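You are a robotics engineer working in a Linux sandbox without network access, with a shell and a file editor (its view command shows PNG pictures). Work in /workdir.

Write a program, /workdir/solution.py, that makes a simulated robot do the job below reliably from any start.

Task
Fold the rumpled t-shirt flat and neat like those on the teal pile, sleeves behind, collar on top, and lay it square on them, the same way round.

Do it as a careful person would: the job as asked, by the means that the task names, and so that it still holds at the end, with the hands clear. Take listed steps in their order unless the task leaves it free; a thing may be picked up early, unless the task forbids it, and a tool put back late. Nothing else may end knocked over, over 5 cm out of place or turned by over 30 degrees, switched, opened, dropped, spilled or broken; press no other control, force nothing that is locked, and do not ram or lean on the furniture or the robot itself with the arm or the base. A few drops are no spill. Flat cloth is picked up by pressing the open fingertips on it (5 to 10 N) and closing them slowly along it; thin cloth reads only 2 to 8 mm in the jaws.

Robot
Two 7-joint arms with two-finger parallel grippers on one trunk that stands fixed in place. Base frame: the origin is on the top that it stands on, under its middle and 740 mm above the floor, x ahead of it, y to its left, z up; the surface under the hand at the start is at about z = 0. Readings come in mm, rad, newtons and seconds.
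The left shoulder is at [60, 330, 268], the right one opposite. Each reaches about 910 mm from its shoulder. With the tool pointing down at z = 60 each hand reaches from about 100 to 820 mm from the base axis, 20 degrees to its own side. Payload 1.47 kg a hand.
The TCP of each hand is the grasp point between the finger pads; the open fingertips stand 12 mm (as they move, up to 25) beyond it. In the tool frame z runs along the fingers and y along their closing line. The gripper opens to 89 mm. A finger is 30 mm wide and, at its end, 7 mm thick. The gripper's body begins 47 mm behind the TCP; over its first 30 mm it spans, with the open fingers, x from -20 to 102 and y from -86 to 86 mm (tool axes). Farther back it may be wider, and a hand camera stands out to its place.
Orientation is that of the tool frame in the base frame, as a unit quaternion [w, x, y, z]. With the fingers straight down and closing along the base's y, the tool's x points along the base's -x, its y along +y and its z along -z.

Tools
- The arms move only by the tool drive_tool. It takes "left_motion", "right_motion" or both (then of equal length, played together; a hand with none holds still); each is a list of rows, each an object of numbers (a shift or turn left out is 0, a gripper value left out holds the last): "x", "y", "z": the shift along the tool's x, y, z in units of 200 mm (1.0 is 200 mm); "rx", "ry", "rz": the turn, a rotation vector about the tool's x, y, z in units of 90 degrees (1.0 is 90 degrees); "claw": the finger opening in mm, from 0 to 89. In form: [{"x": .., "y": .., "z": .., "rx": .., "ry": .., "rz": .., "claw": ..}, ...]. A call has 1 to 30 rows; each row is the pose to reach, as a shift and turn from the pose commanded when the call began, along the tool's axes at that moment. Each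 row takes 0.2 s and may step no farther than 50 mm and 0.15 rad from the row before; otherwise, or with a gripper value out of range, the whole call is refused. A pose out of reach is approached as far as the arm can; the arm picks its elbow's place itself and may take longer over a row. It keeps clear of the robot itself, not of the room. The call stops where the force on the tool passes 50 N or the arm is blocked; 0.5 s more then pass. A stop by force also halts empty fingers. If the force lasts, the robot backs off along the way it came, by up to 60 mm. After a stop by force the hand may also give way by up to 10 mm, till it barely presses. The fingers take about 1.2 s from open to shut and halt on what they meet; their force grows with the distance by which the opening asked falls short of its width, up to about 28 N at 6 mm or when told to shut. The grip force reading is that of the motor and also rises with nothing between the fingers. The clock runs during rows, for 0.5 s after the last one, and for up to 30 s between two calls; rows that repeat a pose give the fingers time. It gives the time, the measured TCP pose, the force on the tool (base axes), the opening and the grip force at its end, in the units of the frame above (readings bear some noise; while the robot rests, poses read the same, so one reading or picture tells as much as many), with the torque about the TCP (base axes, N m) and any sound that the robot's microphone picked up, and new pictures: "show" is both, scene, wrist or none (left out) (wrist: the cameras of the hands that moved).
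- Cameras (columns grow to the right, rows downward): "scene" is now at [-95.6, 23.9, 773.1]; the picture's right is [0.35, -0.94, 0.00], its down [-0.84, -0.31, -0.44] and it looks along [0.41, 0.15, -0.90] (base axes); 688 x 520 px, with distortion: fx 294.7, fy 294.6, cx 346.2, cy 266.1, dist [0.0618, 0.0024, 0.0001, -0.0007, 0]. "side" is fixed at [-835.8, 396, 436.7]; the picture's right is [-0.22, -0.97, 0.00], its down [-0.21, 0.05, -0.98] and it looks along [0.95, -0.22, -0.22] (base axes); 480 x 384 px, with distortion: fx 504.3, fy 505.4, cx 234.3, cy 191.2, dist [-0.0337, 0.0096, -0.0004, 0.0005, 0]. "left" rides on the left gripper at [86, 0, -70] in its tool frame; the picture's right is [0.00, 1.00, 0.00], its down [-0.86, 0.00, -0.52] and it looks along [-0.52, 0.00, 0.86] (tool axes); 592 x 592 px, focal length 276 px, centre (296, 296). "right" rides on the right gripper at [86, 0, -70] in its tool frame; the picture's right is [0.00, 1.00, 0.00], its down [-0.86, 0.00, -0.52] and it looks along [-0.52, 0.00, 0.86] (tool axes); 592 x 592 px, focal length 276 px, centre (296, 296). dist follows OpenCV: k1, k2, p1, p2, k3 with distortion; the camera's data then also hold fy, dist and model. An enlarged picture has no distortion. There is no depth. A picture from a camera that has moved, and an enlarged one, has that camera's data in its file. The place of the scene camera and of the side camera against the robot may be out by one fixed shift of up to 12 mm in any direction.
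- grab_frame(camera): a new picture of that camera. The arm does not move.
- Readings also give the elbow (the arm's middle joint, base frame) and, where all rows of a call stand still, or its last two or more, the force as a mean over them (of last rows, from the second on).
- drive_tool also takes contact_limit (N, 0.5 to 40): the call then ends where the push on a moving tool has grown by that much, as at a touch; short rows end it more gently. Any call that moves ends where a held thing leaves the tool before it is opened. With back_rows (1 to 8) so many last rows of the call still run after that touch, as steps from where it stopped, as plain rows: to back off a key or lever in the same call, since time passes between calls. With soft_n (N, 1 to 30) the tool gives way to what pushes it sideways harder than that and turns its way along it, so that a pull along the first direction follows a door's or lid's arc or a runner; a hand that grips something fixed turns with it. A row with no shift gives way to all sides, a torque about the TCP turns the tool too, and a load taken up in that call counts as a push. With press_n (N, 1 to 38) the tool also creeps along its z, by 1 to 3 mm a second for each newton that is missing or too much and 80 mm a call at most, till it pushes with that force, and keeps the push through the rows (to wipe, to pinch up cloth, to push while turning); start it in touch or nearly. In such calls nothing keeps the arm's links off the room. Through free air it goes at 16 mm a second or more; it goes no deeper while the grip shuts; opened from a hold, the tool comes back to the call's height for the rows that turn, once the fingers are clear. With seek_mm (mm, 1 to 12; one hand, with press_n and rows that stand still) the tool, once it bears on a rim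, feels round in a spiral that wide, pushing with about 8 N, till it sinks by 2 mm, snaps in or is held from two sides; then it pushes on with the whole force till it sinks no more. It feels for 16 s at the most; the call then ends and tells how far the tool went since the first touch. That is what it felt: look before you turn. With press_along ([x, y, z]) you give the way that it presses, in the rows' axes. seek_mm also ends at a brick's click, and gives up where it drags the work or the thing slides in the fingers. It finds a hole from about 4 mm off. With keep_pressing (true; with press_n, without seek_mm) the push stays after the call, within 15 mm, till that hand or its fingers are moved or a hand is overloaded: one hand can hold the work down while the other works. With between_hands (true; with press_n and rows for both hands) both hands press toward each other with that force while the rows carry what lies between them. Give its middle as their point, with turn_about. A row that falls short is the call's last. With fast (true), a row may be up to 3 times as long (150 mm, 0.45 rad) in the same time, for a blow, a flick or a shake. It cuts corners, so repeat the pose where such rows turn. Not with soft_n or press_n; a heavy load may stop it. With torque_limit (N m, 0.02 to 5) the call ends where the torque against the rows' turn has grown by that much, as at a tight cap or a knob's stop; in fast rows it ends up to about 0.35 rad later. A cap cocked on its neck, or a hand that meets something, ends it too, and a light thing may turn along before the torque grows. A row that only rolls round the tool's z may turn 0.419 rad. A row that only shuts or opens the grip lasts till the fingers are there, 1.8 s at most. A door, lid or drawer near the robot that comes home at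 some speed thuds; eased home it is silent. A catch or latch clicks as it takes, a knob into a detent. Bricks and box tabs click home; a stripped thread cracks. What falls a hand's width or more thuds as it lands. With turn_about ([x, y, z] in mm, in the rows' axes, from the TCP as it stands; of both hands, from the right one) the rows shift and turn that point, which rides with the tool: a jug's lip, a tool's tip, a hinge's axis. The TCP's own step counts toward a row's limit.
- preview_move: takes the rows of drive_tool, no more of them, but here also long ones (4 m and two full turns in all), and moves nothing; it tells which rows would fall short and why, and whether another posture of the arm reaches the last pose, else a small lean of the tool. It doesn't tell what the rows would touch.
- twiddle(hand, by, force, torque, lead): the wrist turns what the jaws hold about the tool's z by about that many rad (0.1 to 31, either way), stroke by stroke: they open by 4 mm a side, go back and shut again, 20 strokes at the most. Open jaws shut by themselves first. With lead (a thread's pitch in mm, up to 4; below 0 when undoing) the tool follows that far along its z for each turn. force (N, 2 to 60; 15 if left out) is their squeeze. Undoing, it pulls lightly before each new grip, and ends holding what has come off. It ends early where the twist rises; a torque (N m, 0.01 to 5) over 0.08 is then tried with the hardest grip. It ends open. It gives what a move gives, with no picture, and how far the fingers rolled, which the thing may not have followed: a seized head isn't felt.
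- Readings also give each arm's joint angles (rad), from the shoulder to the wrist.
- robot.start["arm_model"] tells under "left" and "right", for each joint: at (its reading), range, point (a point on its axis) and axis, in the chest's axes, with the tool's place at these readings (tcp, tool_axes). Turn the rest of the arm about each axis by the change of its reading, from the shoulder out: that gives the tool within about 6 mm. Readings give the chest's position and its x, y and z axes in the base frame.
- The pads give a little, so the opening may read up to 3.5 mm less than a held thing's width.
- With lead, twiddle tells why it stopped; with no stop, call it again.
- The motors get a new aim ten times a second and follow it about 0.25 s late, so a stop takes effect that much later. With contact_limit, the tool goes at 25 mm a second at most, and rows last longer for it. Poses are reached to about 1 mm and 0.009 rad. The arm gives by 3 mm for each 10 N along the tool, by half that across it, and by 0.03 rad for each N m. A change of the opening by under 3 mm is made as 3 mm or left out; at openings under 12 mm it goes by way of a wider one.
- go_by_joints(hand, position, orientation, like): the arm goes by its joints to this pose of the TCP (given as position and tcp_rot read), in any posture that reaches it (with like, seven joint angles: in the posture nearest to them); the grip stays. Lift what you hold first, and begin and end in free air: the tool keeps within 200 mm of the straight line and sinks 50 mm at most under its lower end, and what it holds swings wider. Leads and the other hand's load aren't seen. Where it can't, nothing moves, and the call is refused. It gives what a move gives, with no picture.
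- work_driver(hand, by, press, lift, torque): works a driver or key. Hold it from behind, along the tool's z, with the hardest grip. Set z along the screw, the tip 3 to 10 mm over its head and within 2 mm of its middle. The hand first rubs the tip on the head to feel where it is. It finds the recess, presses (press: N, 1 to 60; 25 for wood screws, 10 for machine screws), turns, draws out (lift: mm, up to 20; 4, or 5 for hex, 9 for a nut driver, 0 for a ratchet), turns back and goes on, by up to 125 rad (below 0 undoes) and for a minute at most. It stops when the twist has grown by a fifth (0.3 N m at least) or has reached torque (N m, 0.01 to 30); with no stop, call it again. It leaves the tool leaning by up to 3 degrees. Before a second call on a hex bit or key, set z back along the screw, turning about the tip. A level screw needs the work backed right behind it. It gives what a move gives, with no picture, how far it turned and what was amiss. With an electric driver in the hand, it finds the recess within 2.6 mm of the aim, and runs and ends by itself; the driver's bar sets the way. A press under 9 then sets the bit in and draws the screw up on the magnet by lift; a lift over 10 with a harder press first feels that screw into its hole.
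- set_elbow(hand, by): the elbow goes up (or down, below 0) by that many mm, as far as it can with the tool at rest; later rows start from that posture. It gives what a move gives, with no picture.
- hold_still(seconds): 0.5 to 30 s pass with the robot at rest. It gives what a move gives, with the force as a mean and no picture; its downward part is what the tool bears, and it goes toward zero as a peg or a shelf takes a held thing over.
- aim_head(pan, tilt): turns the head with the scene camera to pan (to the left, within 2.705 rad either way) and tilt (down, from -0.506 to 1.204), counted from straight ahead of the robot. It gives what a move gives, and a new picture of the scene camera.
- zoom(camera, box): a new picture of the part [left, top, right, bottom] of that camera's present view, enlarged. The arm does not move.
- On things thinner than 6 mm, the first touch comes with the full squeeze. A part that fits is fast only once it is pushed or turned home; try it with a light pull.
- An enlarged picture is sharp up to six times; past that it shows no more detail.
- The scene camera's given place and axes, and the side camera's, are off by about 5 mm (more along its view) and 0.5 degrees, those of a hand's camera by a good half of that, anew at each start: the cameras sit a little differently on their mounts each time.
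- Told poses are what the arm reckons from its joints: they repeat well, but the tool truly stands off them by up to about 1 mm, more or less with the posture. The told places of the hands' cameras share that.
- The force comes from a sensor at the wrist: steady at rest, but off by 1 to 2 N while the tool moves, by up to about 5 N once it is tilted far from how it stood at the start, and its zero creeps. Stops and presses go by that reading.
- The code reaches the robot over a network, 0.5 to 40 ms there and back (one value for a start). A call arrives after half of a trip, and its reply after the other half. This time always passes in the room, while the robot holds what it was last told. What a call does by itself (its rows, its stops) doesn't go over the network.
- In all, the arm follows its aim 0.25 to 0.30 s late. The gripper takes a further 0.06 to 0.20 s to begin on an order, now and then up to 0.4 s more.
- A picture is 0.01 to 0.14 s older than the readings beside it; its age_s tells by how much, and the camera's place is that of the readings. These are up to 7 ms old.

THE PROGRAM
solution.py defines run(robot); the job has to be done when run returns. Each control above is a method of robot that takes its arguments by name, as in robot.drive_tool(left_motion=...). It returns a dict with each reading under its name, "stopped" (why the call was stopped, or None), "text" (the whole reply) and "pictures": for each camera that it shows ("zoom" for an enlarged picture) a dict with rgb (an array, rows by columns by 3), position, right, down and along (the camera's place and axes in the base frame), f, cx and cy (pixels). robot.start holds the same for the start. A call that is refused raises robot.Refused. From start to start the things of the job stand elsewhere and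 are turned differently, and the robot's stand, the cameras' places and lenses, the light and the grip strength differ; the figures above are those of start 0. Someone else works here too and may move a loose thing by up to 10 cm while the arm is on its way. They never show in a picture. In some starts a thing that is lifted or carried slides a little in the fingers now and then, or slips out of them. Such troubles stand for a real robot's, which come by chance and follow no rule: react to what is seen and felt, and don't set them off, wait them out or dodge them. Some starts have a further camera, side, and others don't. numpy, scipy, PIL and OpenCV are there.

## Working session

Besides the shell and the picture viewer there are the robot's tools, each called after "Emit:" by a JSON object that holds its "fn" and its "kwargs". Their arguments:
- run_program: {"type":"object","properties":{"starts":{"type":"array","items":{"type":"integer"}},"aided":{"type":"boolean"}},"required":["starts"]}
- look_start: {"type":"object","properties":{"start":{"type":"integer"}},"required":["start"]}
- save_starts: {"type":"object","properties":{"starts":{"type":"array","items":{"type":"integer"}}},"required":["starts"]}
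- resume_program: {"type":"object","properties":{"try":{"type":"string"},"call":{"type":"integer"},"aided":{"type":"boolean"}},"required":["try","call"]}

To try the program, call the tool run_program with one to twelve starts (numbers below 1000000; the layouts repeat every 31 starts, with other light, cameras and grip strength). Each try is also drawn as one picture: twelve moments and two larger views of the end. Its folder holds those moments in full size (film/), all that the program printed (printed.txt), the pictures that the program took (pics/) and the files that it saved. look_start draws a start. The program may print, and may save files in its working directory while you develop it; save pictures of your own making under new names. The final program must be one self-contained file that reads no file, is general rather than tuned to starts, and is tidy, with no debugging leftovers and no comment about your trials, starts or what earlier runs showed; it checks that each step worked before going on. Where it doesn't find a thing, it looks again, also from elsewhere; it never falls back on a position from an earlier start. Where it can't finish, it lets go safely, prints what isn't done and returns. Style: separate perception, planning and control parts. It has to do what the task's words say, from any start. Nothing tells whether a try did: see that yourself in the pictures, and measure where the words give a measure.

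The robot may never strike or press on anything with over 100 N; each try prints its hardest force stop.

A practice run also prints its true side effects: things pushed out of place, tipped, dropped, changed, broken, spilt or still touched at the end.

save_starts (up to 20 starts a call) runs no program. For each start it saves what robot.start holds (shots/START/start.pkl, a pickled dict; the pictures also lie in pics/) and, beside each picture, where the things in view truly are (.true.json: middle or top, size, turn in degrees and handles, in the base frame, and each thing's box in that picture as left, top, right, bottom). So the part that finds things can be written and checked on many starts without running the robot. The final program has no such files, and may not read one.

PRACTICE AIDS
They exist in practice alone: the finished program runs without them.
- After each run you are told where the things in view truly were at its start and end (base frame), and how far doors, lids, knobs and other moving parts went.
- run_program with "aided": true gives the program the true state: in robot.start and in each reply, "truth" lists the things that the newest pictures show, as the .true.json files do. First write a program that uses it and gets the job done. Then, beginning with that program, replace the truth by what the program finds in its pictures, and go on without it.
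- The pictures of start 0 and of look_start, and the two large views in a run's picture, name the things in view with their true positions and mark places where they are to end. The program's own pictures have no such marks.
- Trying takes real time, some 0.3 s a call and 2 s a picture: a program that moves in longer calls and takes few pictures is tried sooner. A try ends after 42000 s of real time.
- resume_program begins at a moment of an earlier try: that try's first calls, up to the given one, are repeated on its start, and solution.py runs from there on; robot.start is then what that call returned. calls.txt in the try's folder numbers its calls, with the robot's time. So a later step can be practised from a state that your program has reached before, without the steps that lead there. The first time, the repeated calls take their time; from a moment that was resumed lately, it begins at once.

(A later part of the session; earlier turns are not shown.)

View /workdir/view/c.png

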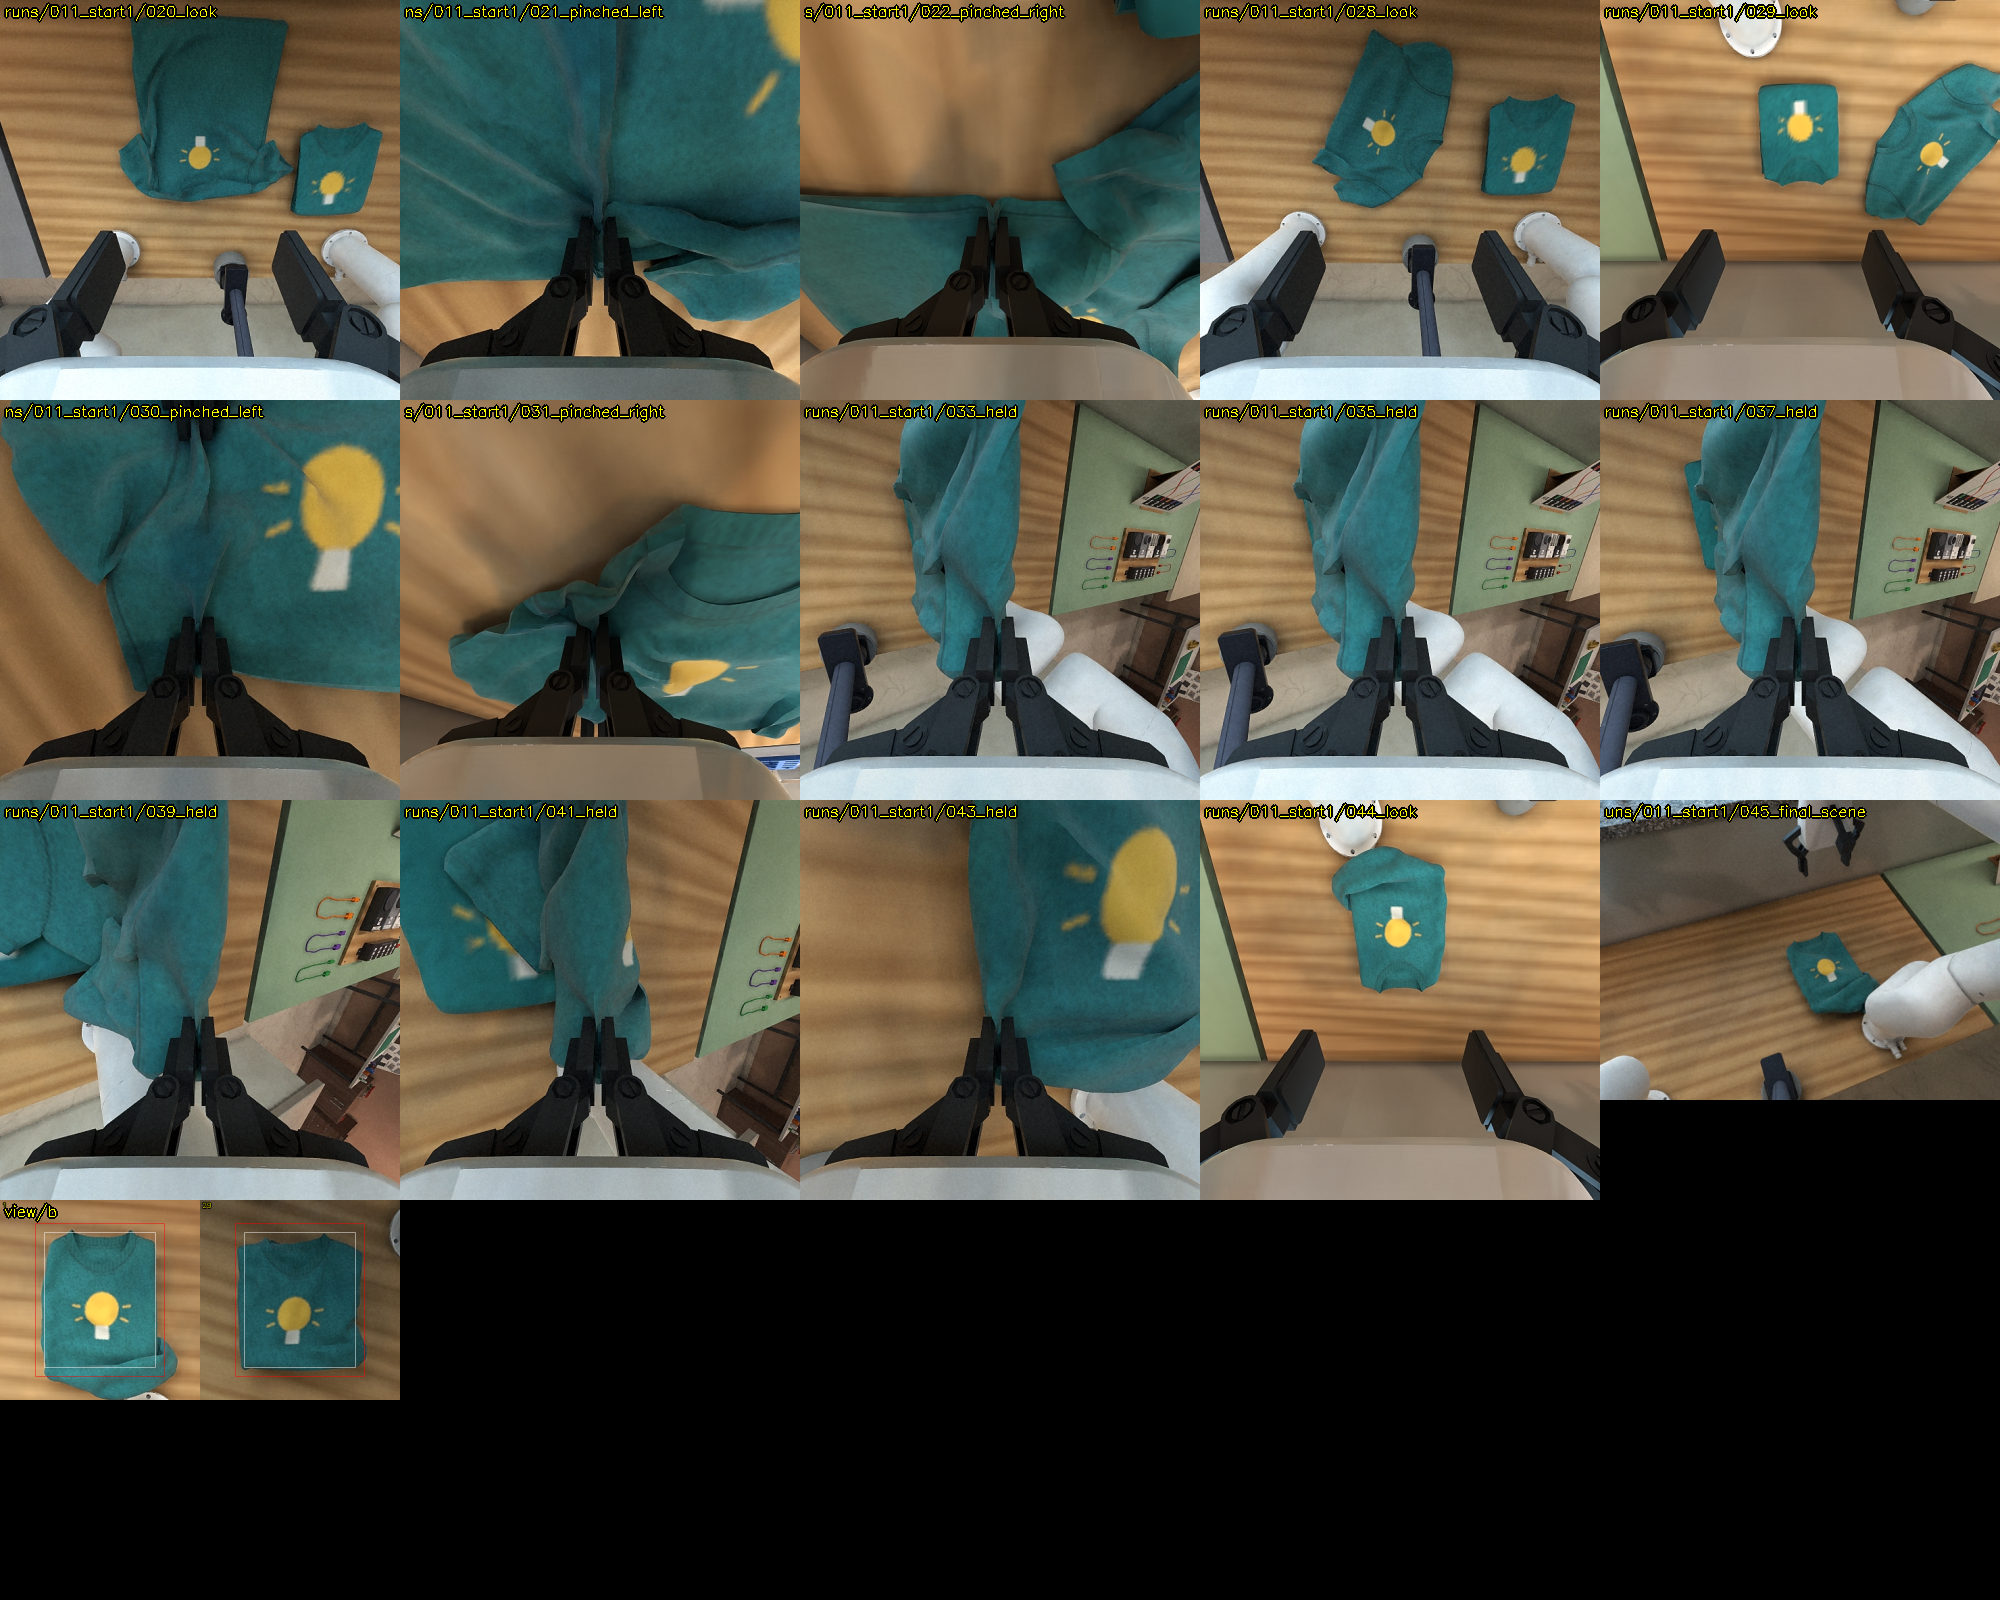

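View /workdir/view/b.png

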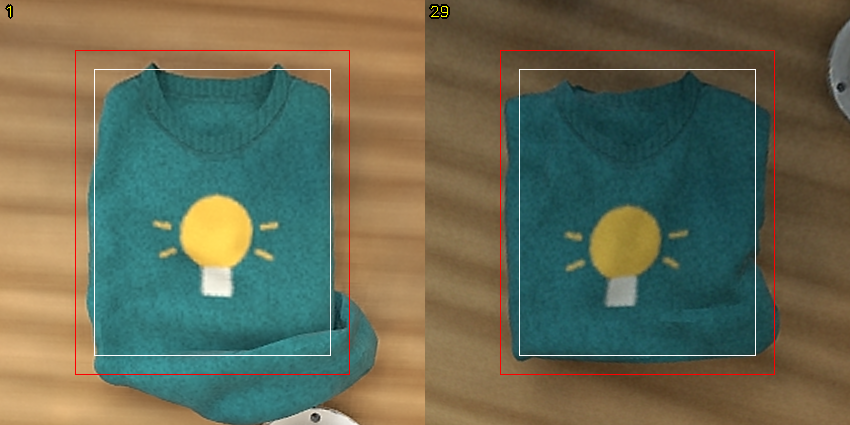

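View /workdir/runs/011_start29/film.png

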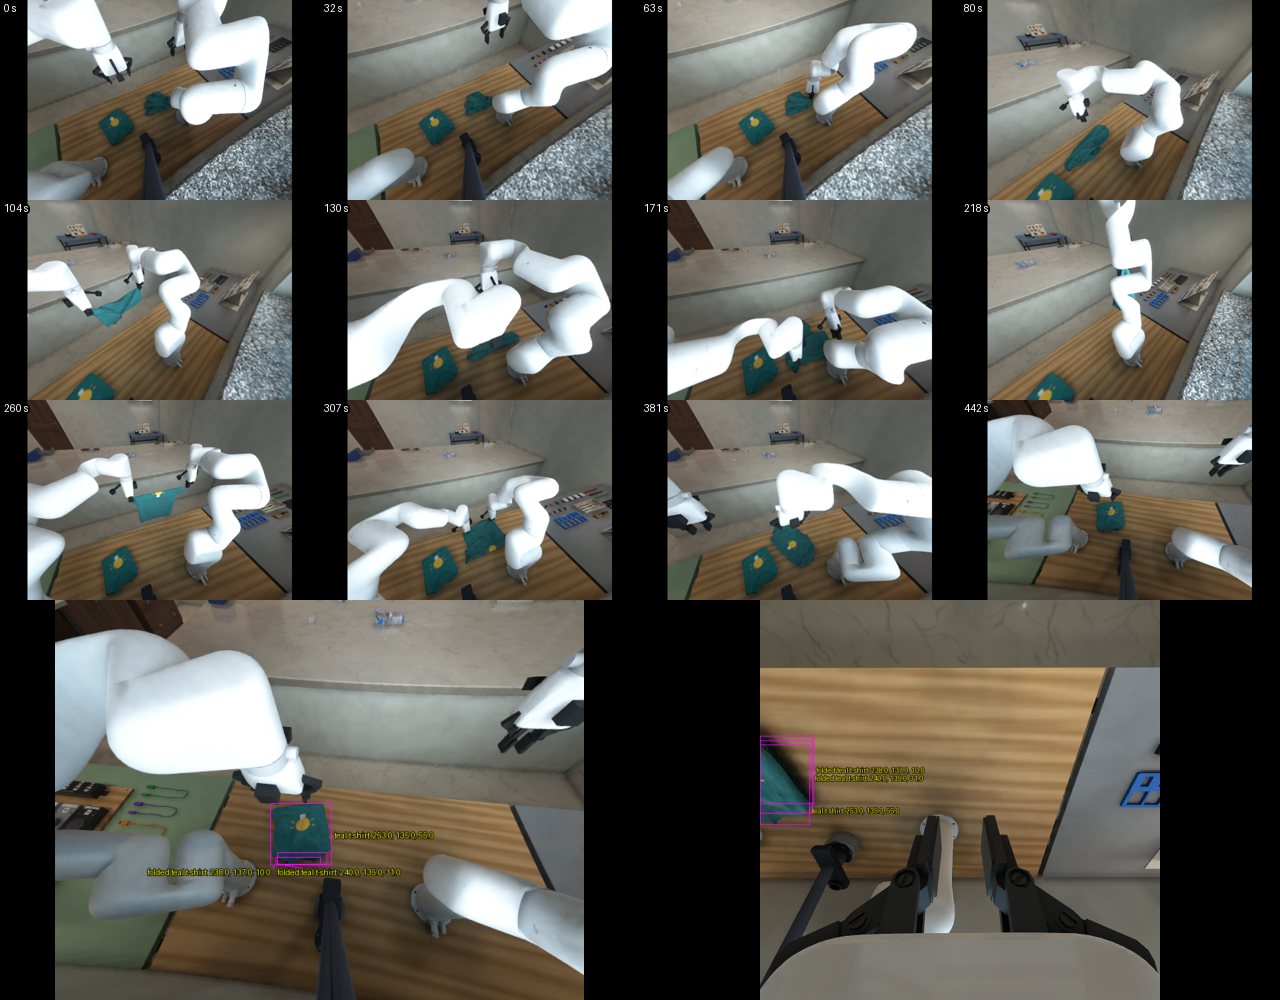

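```bash
cd /workdir; ls; wc -l src/*.py; cat src/a_head.py; cat src/b_sight.py
```

```text
build.sh
cmd
dev
exp
old
pics
runs
shots
sim
solution.py
src
start0
tools
view
   79 src/a_head.py
  333 src/b_sight.py
  375 src/c_arms.py
  232 src/d_errands.py
  309 src/e_control.py
 1328 total
"""Fold a rumpled t-shirt and lay it on the pile of folded ones.

The shirt is opened out by hanging it from its corners till its shoulders can be
pinched.  Held by them it is laid down folded in half, front up.  Both hands then
pinch it along one side's fold line and lay it on the pile in a zigzag, which tucks
both sides and sleeves underneath.  A look after every step decides the next one.

Lengths are in mm and angles in degrees (joint angles in rad), in the base frame.
"""
import itertools
from dataclasses import dataclass, replace

import cv2
import numpy as np
from scipy import ndimage
from scipy.spatial import cKDTree
from scipy.spatial.transform import Rotation

HANDS = ("left", "right")
OTHER = {"left": "right", "right": "left"}
SIDE = {"left": 1, "right": -1}


# ======================================================================= geometry

def vec(*values):
    return np.array(values, float)


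def norm(v):
    return np.linalg.norm(v, axis=-1)


def unit(v):
    v = np.asarray(v, float)
    return v / np.maximum(norm(v), 1e-9)[..., None]


def toward(heading):
    return vec(np.cos(np.radians(heading)), np.sin(np.radians(heading)))


def heading_of(v):
    v = np.asarray(v)
    return np.degrees(np.arctan2(v[..., 1], v[..., 0]))


def wrap(angle):
    return (angle + 180) % 360 - 180


def raised(points, z):
    """The same places on the table, at height z."""
    points = np.asarray(points, float)[..., :2]
    return np.concatenate([points, np.full(points.shape[:-1] + (1,), float(z))], -1)


def rectangle(ahead, aside, step=25):
    """Points that cover the ranges ahead x aside."""
    ticks = [np.linspace(a, b, int(abs(b - a) / step) + 2) for a, b in (ahead, aside)]
    return np.array(list(itertools.product(*ticks)))


@dataclass
class Frame:
    """A place and a heading on the table; local points are (ahead, to the left)."""
    origin: np.ndarray
    heading: float

    def axes(self):
        return np.array([toward(self.heading), toward(self.heading + 90)])

    def world(self, local):
        return self.origin + np.asarray(local, float) @ self.axes()

    def local(self, points):
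        return (np.asarray(points)[..., :2] - self.origin) @ self.axes().T


# ===================================================================== the garment

# A folded shirt's own frame has its origin in the middle, and the collar ahead.
PACK_LENGTH, PACK_WIDTH = 222, 186
PILE_TOP = 42
PILE_OUTLINE = [(95, 0), (98, 28), (105, 48), (95, 59), (84, 87), (-97, 82), (-108, 68), (-110, 0)]
PILE_PRINT = vec(-26, 0)

# Half of the open shirt's upper edge, from the middle of the collar.
NECK_OUTLINE = [(0, 0), (3, 30), (12, 52), (0, 64), (-27, 140)]
BODY_WIDTH, BODY_LENGTH, SLEEVE_SPAN = 320, 412, 526
SHOULDER_SPAN, HEM_SPAN, FOLD_SPAN = 250, 272, 245      # between the two hands' pinches
PRINT_RADIUS, PRINT_TO_FOLD = 28, 98


# ====================================================================== perception

CELL = 2                # size of a cell in the maps of the table
MAP_CORNER = vec(-100, -900)
GRID = MAP_CORNER + CELL * np.moveaxis(np.indices((400, 900)), 0, -1)
NUDGES = np.array(list(itertools.product((0, -1, 1), (0, -1, 1), (0, -0.6, 0.6))))


def pixels(picture, points):
    """Where points of the base frame show in a picture."""
    rays = points - picture["position"]
    depth = np.maximum(rays @ picture["along"], 1)
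    return np.stack([picture["f"] * (rays @ picture[axis]) / depth + picture[centre] - 0.5
                     for axis, centre in (("right", "cx"), ("down", "cy"))], -1)


def sample(layer, points):
    """The values of a map at places on the table."""
    cells = np.round((np.asarray(points) - MAP_CORNER) / CELL).astype(int)
    return layer[tuple(np.clip(cells[..., i], 0, layer.shape[i] - 1) for i in (0, 1))]


def hull_mask(points):
    """The cells within the convex hull of the points."""
    cells = np.round((points - MAP_CORNER) / CELL).astype(np.int32)[:, ::-1].copy()
    return cv2.fillConvexPoly(np.zeros(GRID.shape[:2], np.uint8), cv2.convexHull(cells), 1) > 0


def depth_inside(mask):
    """How far each cell lies inside the mask."""
    return CELL * cv2.distanceTransform(mask.astype(np.uint8), cv2.DIST_L2, 5)


def blobs(mask, least_area):
    """The connected parts of a mask, largest first."""
    count, labels, stats, _ = cv2.connectedComponentsWithStats(mask.astype(np.uint8))
    areas = stats[:, cv2.CC_STAT_AREA]
    return [labels == i for i in sorted(range(1, count), key=lambda i: -areas[i]) if areas[i] >= least_area]


def straight_line(points, least_length):
    """The line through most of the points as a frame, or None if they cover too little of it."""
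    if len(points) < 20:
        return None
    pairs = itertools.combinations(points[np.linspace(0, len(points) - 1, 12).astype(int)], 2)
    on = max((np.abs(Frame(a, heading_of(b - a)).local(points)[:, 1]) < 4 for a, b in pairs), key=np.sum)
    middle = points[on].mean(0)
    line = Frame(middle, heading_of(np.linalg.svd(points[on] - middle, full_matrices=False)[2][0]))
    covered = 10 * len(np.unique(line.local(points[on])[:, 0] // 10))
    return line if covered >= least_length else None


def sort_colours(rgb):
    """Masks of the cloth, the wooden top and the print on the cloth."""
    smooth = cv2.GaussianBlur(np.ascontiguousarray(rgb), (0, 0), 0.7).astype(np.float32)
    chroma = smooth / (smooth.sum(2, keepdims=True) + 12)
    r, g, b = chroma.transpose(2, 0, 1)
    teal = (np.minimum(g, 1.15 * b) - r > 0.11) & (g > 0.72 * b)
    teal = ndimage.binary_dilation(ndimage.binary_opening(teal), iterations=2, mask=g > r + 0.02)
    wood = (r - b > 0.13) & (r - g > 0.03)
    if wood.any():
        wood &= g - b < np.median((g - b)[wood]) + 0.055
    ink = np.zeros_like(teal)
    for hole in blobs(ndimage.binary_fill_holes(teal) & ~teal, 1):
        if wood[hole].mean() < 0.5:
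            ink |= hole
    return teal | ink, wood & ~ink, ink & (r > b + 0.1)


def pile_points(pile, margin):
    half = vec(PACK_LENGTH, PACK_WIDTH) / 2 + margin
    return pile.world(rectangle((-half[0], half[0]), (-half[1], half[1]), 10))


class View:
    """What pictures show on a level plane, as maps; a known pile is blanked out."""

    def __init__(self, pictures, height, pile=None):
        self.cloth, self.wood, self.ink = (np.zeros(GRID.shape[:2], bool) for _ in range(3))
        for picture in pictures:
            places = pixels(picture, raised(GRID, height)).astype(np.float32)
            cloth, wood, ink = (cv2.remap(mask.astype(np.float32), places, None, cv2.INTER_LINEAR) > 0.5
                                for mask in sort_colours(picture["rgb"]))
            if pile is not None:
                eye, foot = np.array(picture["position"]), pile_points(pile, 10)
                top = eye[:2] + (foot - eye[:2]) * (eye[2] - height) / (eye[2] - PILE_TOP)
                cloth &= ~hull_mask(np.r_[foot, top])
            self.cloth |= cloth
            self.wood |= wood
            self.ink |= ink & cloth
        self.cloth &= ~self.wood

    def prints(self):
        """The cells of each print in view."""
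        return [GRID[blob] for blob in blobs(self.ink, 800 / CELL ** 2)]

    def bare(self, points):
        """Whether the wood shows at places that ought to be covered."""
        return len(points) > 0 and sample(self.wood, points).mean() > 0.04


class Outline:
    """The edge of cloth regions, as far as it stands against the wood."""

    def __init__(self, regions, wood):
        points, normals, bearings = [], [], []
        for region in regions:
            contour = max(cv2.findContours(region.astype(np.uint8), cv2.RETR_EXTERNAL,
                                           cv2.CHAIN_APPROX_NONE)[0], key=len)
            edge = ndimage.gaussian_filter1d(MAP_CORNER + CELL * contour[:, 0, ::-1], 1, 0, mode="wrap")
            near, far = (unit(np.roll(edge, k, 0) - np.roll(edge, -k, 0)) @ [[0, 1], [-1, 0]] for k in (3, 22))
            outward = 1 if sample(region, edge + 5 * near).mean() < 0.5 else -1
            points.append(edge + outward * near * CELL / 2)
            normals.append(outward * near)
            bearings.append(heading_of(outward * far))
        self.points, self.normals, self.bearings = map(np.concatenate, (points, normals, bearings))
        self.seen = sample(depth_inside(~wood), self.points) < 14

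    def seeds(self):
        """Frames all along the edge, heading outward."""
        return np.c_[self.points, self.bearings][::2]

    def fit(self, half_shape, seeds):
        """The frame in which a symmetric shape lies best on the edge, and its misfit."""
        corners = np.array(half_shape, float)
        sides = [(np.linspace(a, b, int(norm(b - a) / 7) + 2)[1:], unit(b - a) @ [[0, -1], [1, 0]])
                 for a, b in zip(corners, corners[1:])]
        shape = np.concatenate([np.c_[run, np.tile(normal, (len(run), 1))] for run, normal in sides])
        shape = np.r_[shape, shape * (1, -1, 1, -1)]
        spots, normals = shape[:, 0] + 1j * shape[:, 1], shape[:, 2] + 1j * shape[:, 3]
        tree = cKDTree(np.c_[self.points, 10 * self.normals])

        def misfit(poses):
            turn = np.exp(1j * np.radians(poses[..., 2:]))
            at, facing = poses[..., :1] + 1j * poses[..., 1:2] + turn * spots, 10 * turn * normals
            apart = tree.query(np.stack([at.real, at.imag, facing.real, facing.imag], -1),
                               distance_upper_bound=20)[0]
            return np.minimum(apart, 20).mean(-1)

        poses = seeds[np.argsort(misfit(seeds))[:10]]
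        for step in (6, 6, 4, 4, 2, 2, 1, 1, 0.5):
            tries = poses[:, None] + step * NUDGES
            poses = tries[np.arange(len(poses)), misfit(tries).argmin(1)]
        best = poses[misfit(poses).argmin()]
        return Frame(best[:2], wrap(best[2])), misfit(best)

    def nearest(self, place):
        return self.points[norm(self.points - place).argmin()]

    def facing(self, heading):
        """The points at which the edge faces this way."""
        return self.points[self.normals @ toward(heading) > 0.85]


def find_table(view):
    """The cells of the wooden top."""
    wood = ndimage.binary_opening(view.wood, iterations=4)
    parts = blobs(wood | ndimage.binary_dilation(view.cloth, iterations=4), 1)
    return hull_mask(GRID[parts[0] & wood]) if parts and (parts[0] & wood).any() else None


def find_pile(pictures, height=PILE_TOP - 5):
    """The frame of the pile's top shirt, told by its print and its outline, or None."""
    view = View(pictures, height)
    regions, found = blobs(view.cloth, 8000 / CELL ** 2), []
    for middle in [cells.mean(0) for cells in view.prints() if regions]:
        seeds = np.array([(*(middle - PILE_PRINT[0] * toward(h)), h) for h in range(0, 360, 6)])
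        frame, misfit = Outline(regions, view.wood).fit(PILE_OUTLINE, seeds)
        if misfit < 11 and norm(frame.local(middle) - PILE_PRINT) < 20:
            found.append((misfit, frame))
    return min(found, key=lambda f: f[0])[1] if found else None


class Shirt:
    """The loose shirt as it lies on the table."""

    def __init__(self, view, region, table):
        self.view, self.region, self.table, self.cells = view, region, table, GRID[region]
        self.outline = Outline([region], view.wood)
        self.middle = (self.cells.min(0) + self.cells.max(0)) / 2
        self.core = GRID[depth_inside(region) > 20]

    @classmethod
    def find(cls, pictures, table, pile):
        view = View(pictures, 4, pile)
        regions = [r for r in blobs(view.cloth, 4000 / CELL ** 2) if table[r].mean() > 0.3]
        return cls(view, regions[0], table) if regions else None

    def inward(self, point, depth):
        """A place so far inside the edge point, and the heading in which that sticks out."""
        out = unit(point - self.cells[norm(self.cells - point) < 45].mean(0))
        return point - depth * out, heading_of(out)

    def covers(self, frame, ahead, aside):
        return sample(self.region, frame.world(rectangle(ahead, aside, 10))).mean() > 0.96

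    def corners(self):
        """Where along the outline parts stick out, the most pointed first."""
        edge, found = self.outline.points, []
        bulk = cKDTree(self.cells[::4]).query_ball_point(edge, 45, return_length=True) * 4 * CELL ** 2
        for i in np.argsort(bulk):
            if bulk[i] < 2500 and all(norm(edge[i] - edge[k]) > 60 for k in found):
                found.append(i)
        return found

    def tips(self):
        """Places to hang the shirt from, the pointed and outlying ones first."""
        edge, tips = self.outline.points[self.outline.seen], []
        bulk = cKDTree(self.cells[::4]).query_ball_point(edge, 45, return_length=True) * 4 * CELL ** 2
        for point in edge[np.argsort(bulk / 20 - norm(edge - self.cells.mean(0)))]:
            if all(norm(point - other) > 70 for other in tips):
                tips.append(point)
        return tips[:6]

    def ends(self):
        """The two places on the edge that lie farthest apart."""
        edge = self.outline.points[::2]
        apart = norm(edge[:, None] - edge)
        return edge[list(np.unravel_index(apart.argmax(), apart.shape))]

    def shoulders(self):
        """Where to pinch the shoulders, if the collar's shape shows in the outline."""
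        neck, misfit = self.outline.fit(NECK_OUTLINE, self.outline.seeds())
        if misfit > 4.2 or not self.covers(neck, (-90, -45), (-90, 90)):
            return None
        ahead = np.interp(SHOULDER_SPAN / 2, *np.array(NECK_OUTLINE).T[::-1])
        edges = [self.outline.nearest(neck.world((ahead, side * SHOULDER_SPAN / 2))) for side in (1, -1)]
        return np.array(edges) - 14 * toward(neck.heading)

    def hem(self):
        """Where to pinch the hem: a straight edge that leaves a long one at a square corner."""
        edge, ends, found = self.outline.points, self.ends(), []
        for a, b in itertools.permutations(self.corners(), 2):
            length = norm(edge[a] - edge[b])
            if not 185 < length < BODY_WIDTH + 10:
                continue
            way = 1 if (b - a) % len(edge) < len(edge) / 2 else -1
            run = edge[(a + way * np.arange(way * (b - a) % len(edge))) % len(edge)]
            back = edge[(a - way * np.arange(5, 90)) % len(edge)]
            line = straight_line(run[norm(run - edge[a]) < 0.66 * length], 0.45 * length)
            side = straight_line(back, 120)
            if line is None or side is None:
                continue
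            aslant = abs(wrap(2 * (line.heading - side.heading) - 180)) / 2
            dents = line.local(run[8:])[:, 1] * np.sign(line.local(side.origin)[1])
            if aslant < 28 and -56 < dents.min() and dents.max() < 16:
                doubt = aslant + 2 * dents.max() - dents.min() / 3 + 15 * (norm(ends - edge[b]).min() > 35)
                square = edge[a] + 20 * unit(line.origin - edge[a]) + 11 * unit(side.origin - edge[a])
                found.append((doubt, [square, self.inward(edge[b], 24)[0]]))
        return np.array(min(found, key=lambda f: f[0])[1]) if found else None

    def body(self, heading):
        """The frame on the middle line of a shirt that lies open with its collar about this way."""
        guess, sides = Frame(self.cells.mean(0), heading), []
        for side in (1, -1):
            points = self.outline.facing(heading + 90 * side)
            sides.append(straight_line(points[np.abs(guess.local(points)[:, 1] - side * 155) < 40], 70))
        if not all(sides):
            return None
        turns = [wrap(2 * (line.heading - heading)) / 2 for line in sides]
        body = Frame((sides[0].origin + sides[1].origin) / 2, heading + np.mean(turns))
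        width = body.local(sides[0].origin)[1] - body.local(sides[1].origin)[1]
        return body if abs(turns[0] - turns[1]) < 20 and -45 < width - BODY_WIDTH < 20 else None

    def print_in(self, frame):
        """The print's middle in a frame that heads to the collar, told by its lower rim."""
        for cells in map(frame.local, self.view.prints()):
            rim = np.percentile(cells[:, 0], 1)
            return vec(rim + PRINT_RADIUS, np.median(cells[cells[:, 0] < rim + PRINT_RADIUS, 1]))
        return None

    def fold_line(self, body):
        """The frame on the line about which to halve the open shirt, if its front is up."""
        middle = self.print_in(body)
        if middle is None or abs(middle[1]) > 30:
            return None
        fold = Frame(body.world((middle[0] - PRINT_TO_FOLD, middle[1] / 2)), body.heading)
        return fold if self.covers(fold, (-30, 50), (-130, 130)) else None

    def end_places(self, body, end, span):
        """Where to pinch the open shirt at its collar end (1) or its hem (-1)."""
        cells, places = body.local(GRID[self.region & self.table]), []
        for aside in (span / 2, -span / 2):
            strip = cells[np.abs(cells[:, 1] - aside) < 4, 0]
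            if not len(strip):
                return None
            places.append((end * ((end * strip).max() - 15), aside))
        return body.world(places)

    def pack(self, heading):
        """The frame of the shirt if it lies neatly halved, front up, with its collar about this way."""
        fold = straight_line(self.outline.facing(heading + 180), 170)
        if fold is None:
            return None
        frame = Frame(fold.origin, heading + wrap(2 * (fold.heading - 90 - heading)) / 2)
        middle, cells = self.print_in(frame), frame.local(self.cells)
        if middle is None:
            return None
        length = cells[np.abs(cells[:, 1] - middle[1]) < 70, 0].max()
        pack = Frame(frame.world((length / 2, middle[1])), frame.heading)
        neat = abs(length - PACK_LENGTH) < 22 and abs(middle[0] - length / 2 - PILE_PRINT[0]) < 22
        return pack if neat and self.covers(pack, (-90, 60), (-135, 135)) else None


def stack_faults(pictures, pile):
    """What is wrong with the shirt that lies on the pile, in words."""
    view = View(pictures, PILE_TOP + 10)
    regions = [r for r in blobs(view.cloth, 8000 / CELL ** 2) if sample(r, pile.origin)]
    if not regions:
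        return ["it is not to be seen"]
    faults = []
    if (np.abs(pile.local(GRID[regions[0]])).max(0) > vec(PACK_LENGTH, PACK_WIDTH) / 2 + 18).any():
        faults.append("it sticks out over the pile")
    if not any(norm(pile.local(middle) - PILE_PRINT) < 20 for middle in [cells.mean(0) for cells in view.prints()]):
        faults.append("its front is not on top in the middle")
    return faults
```

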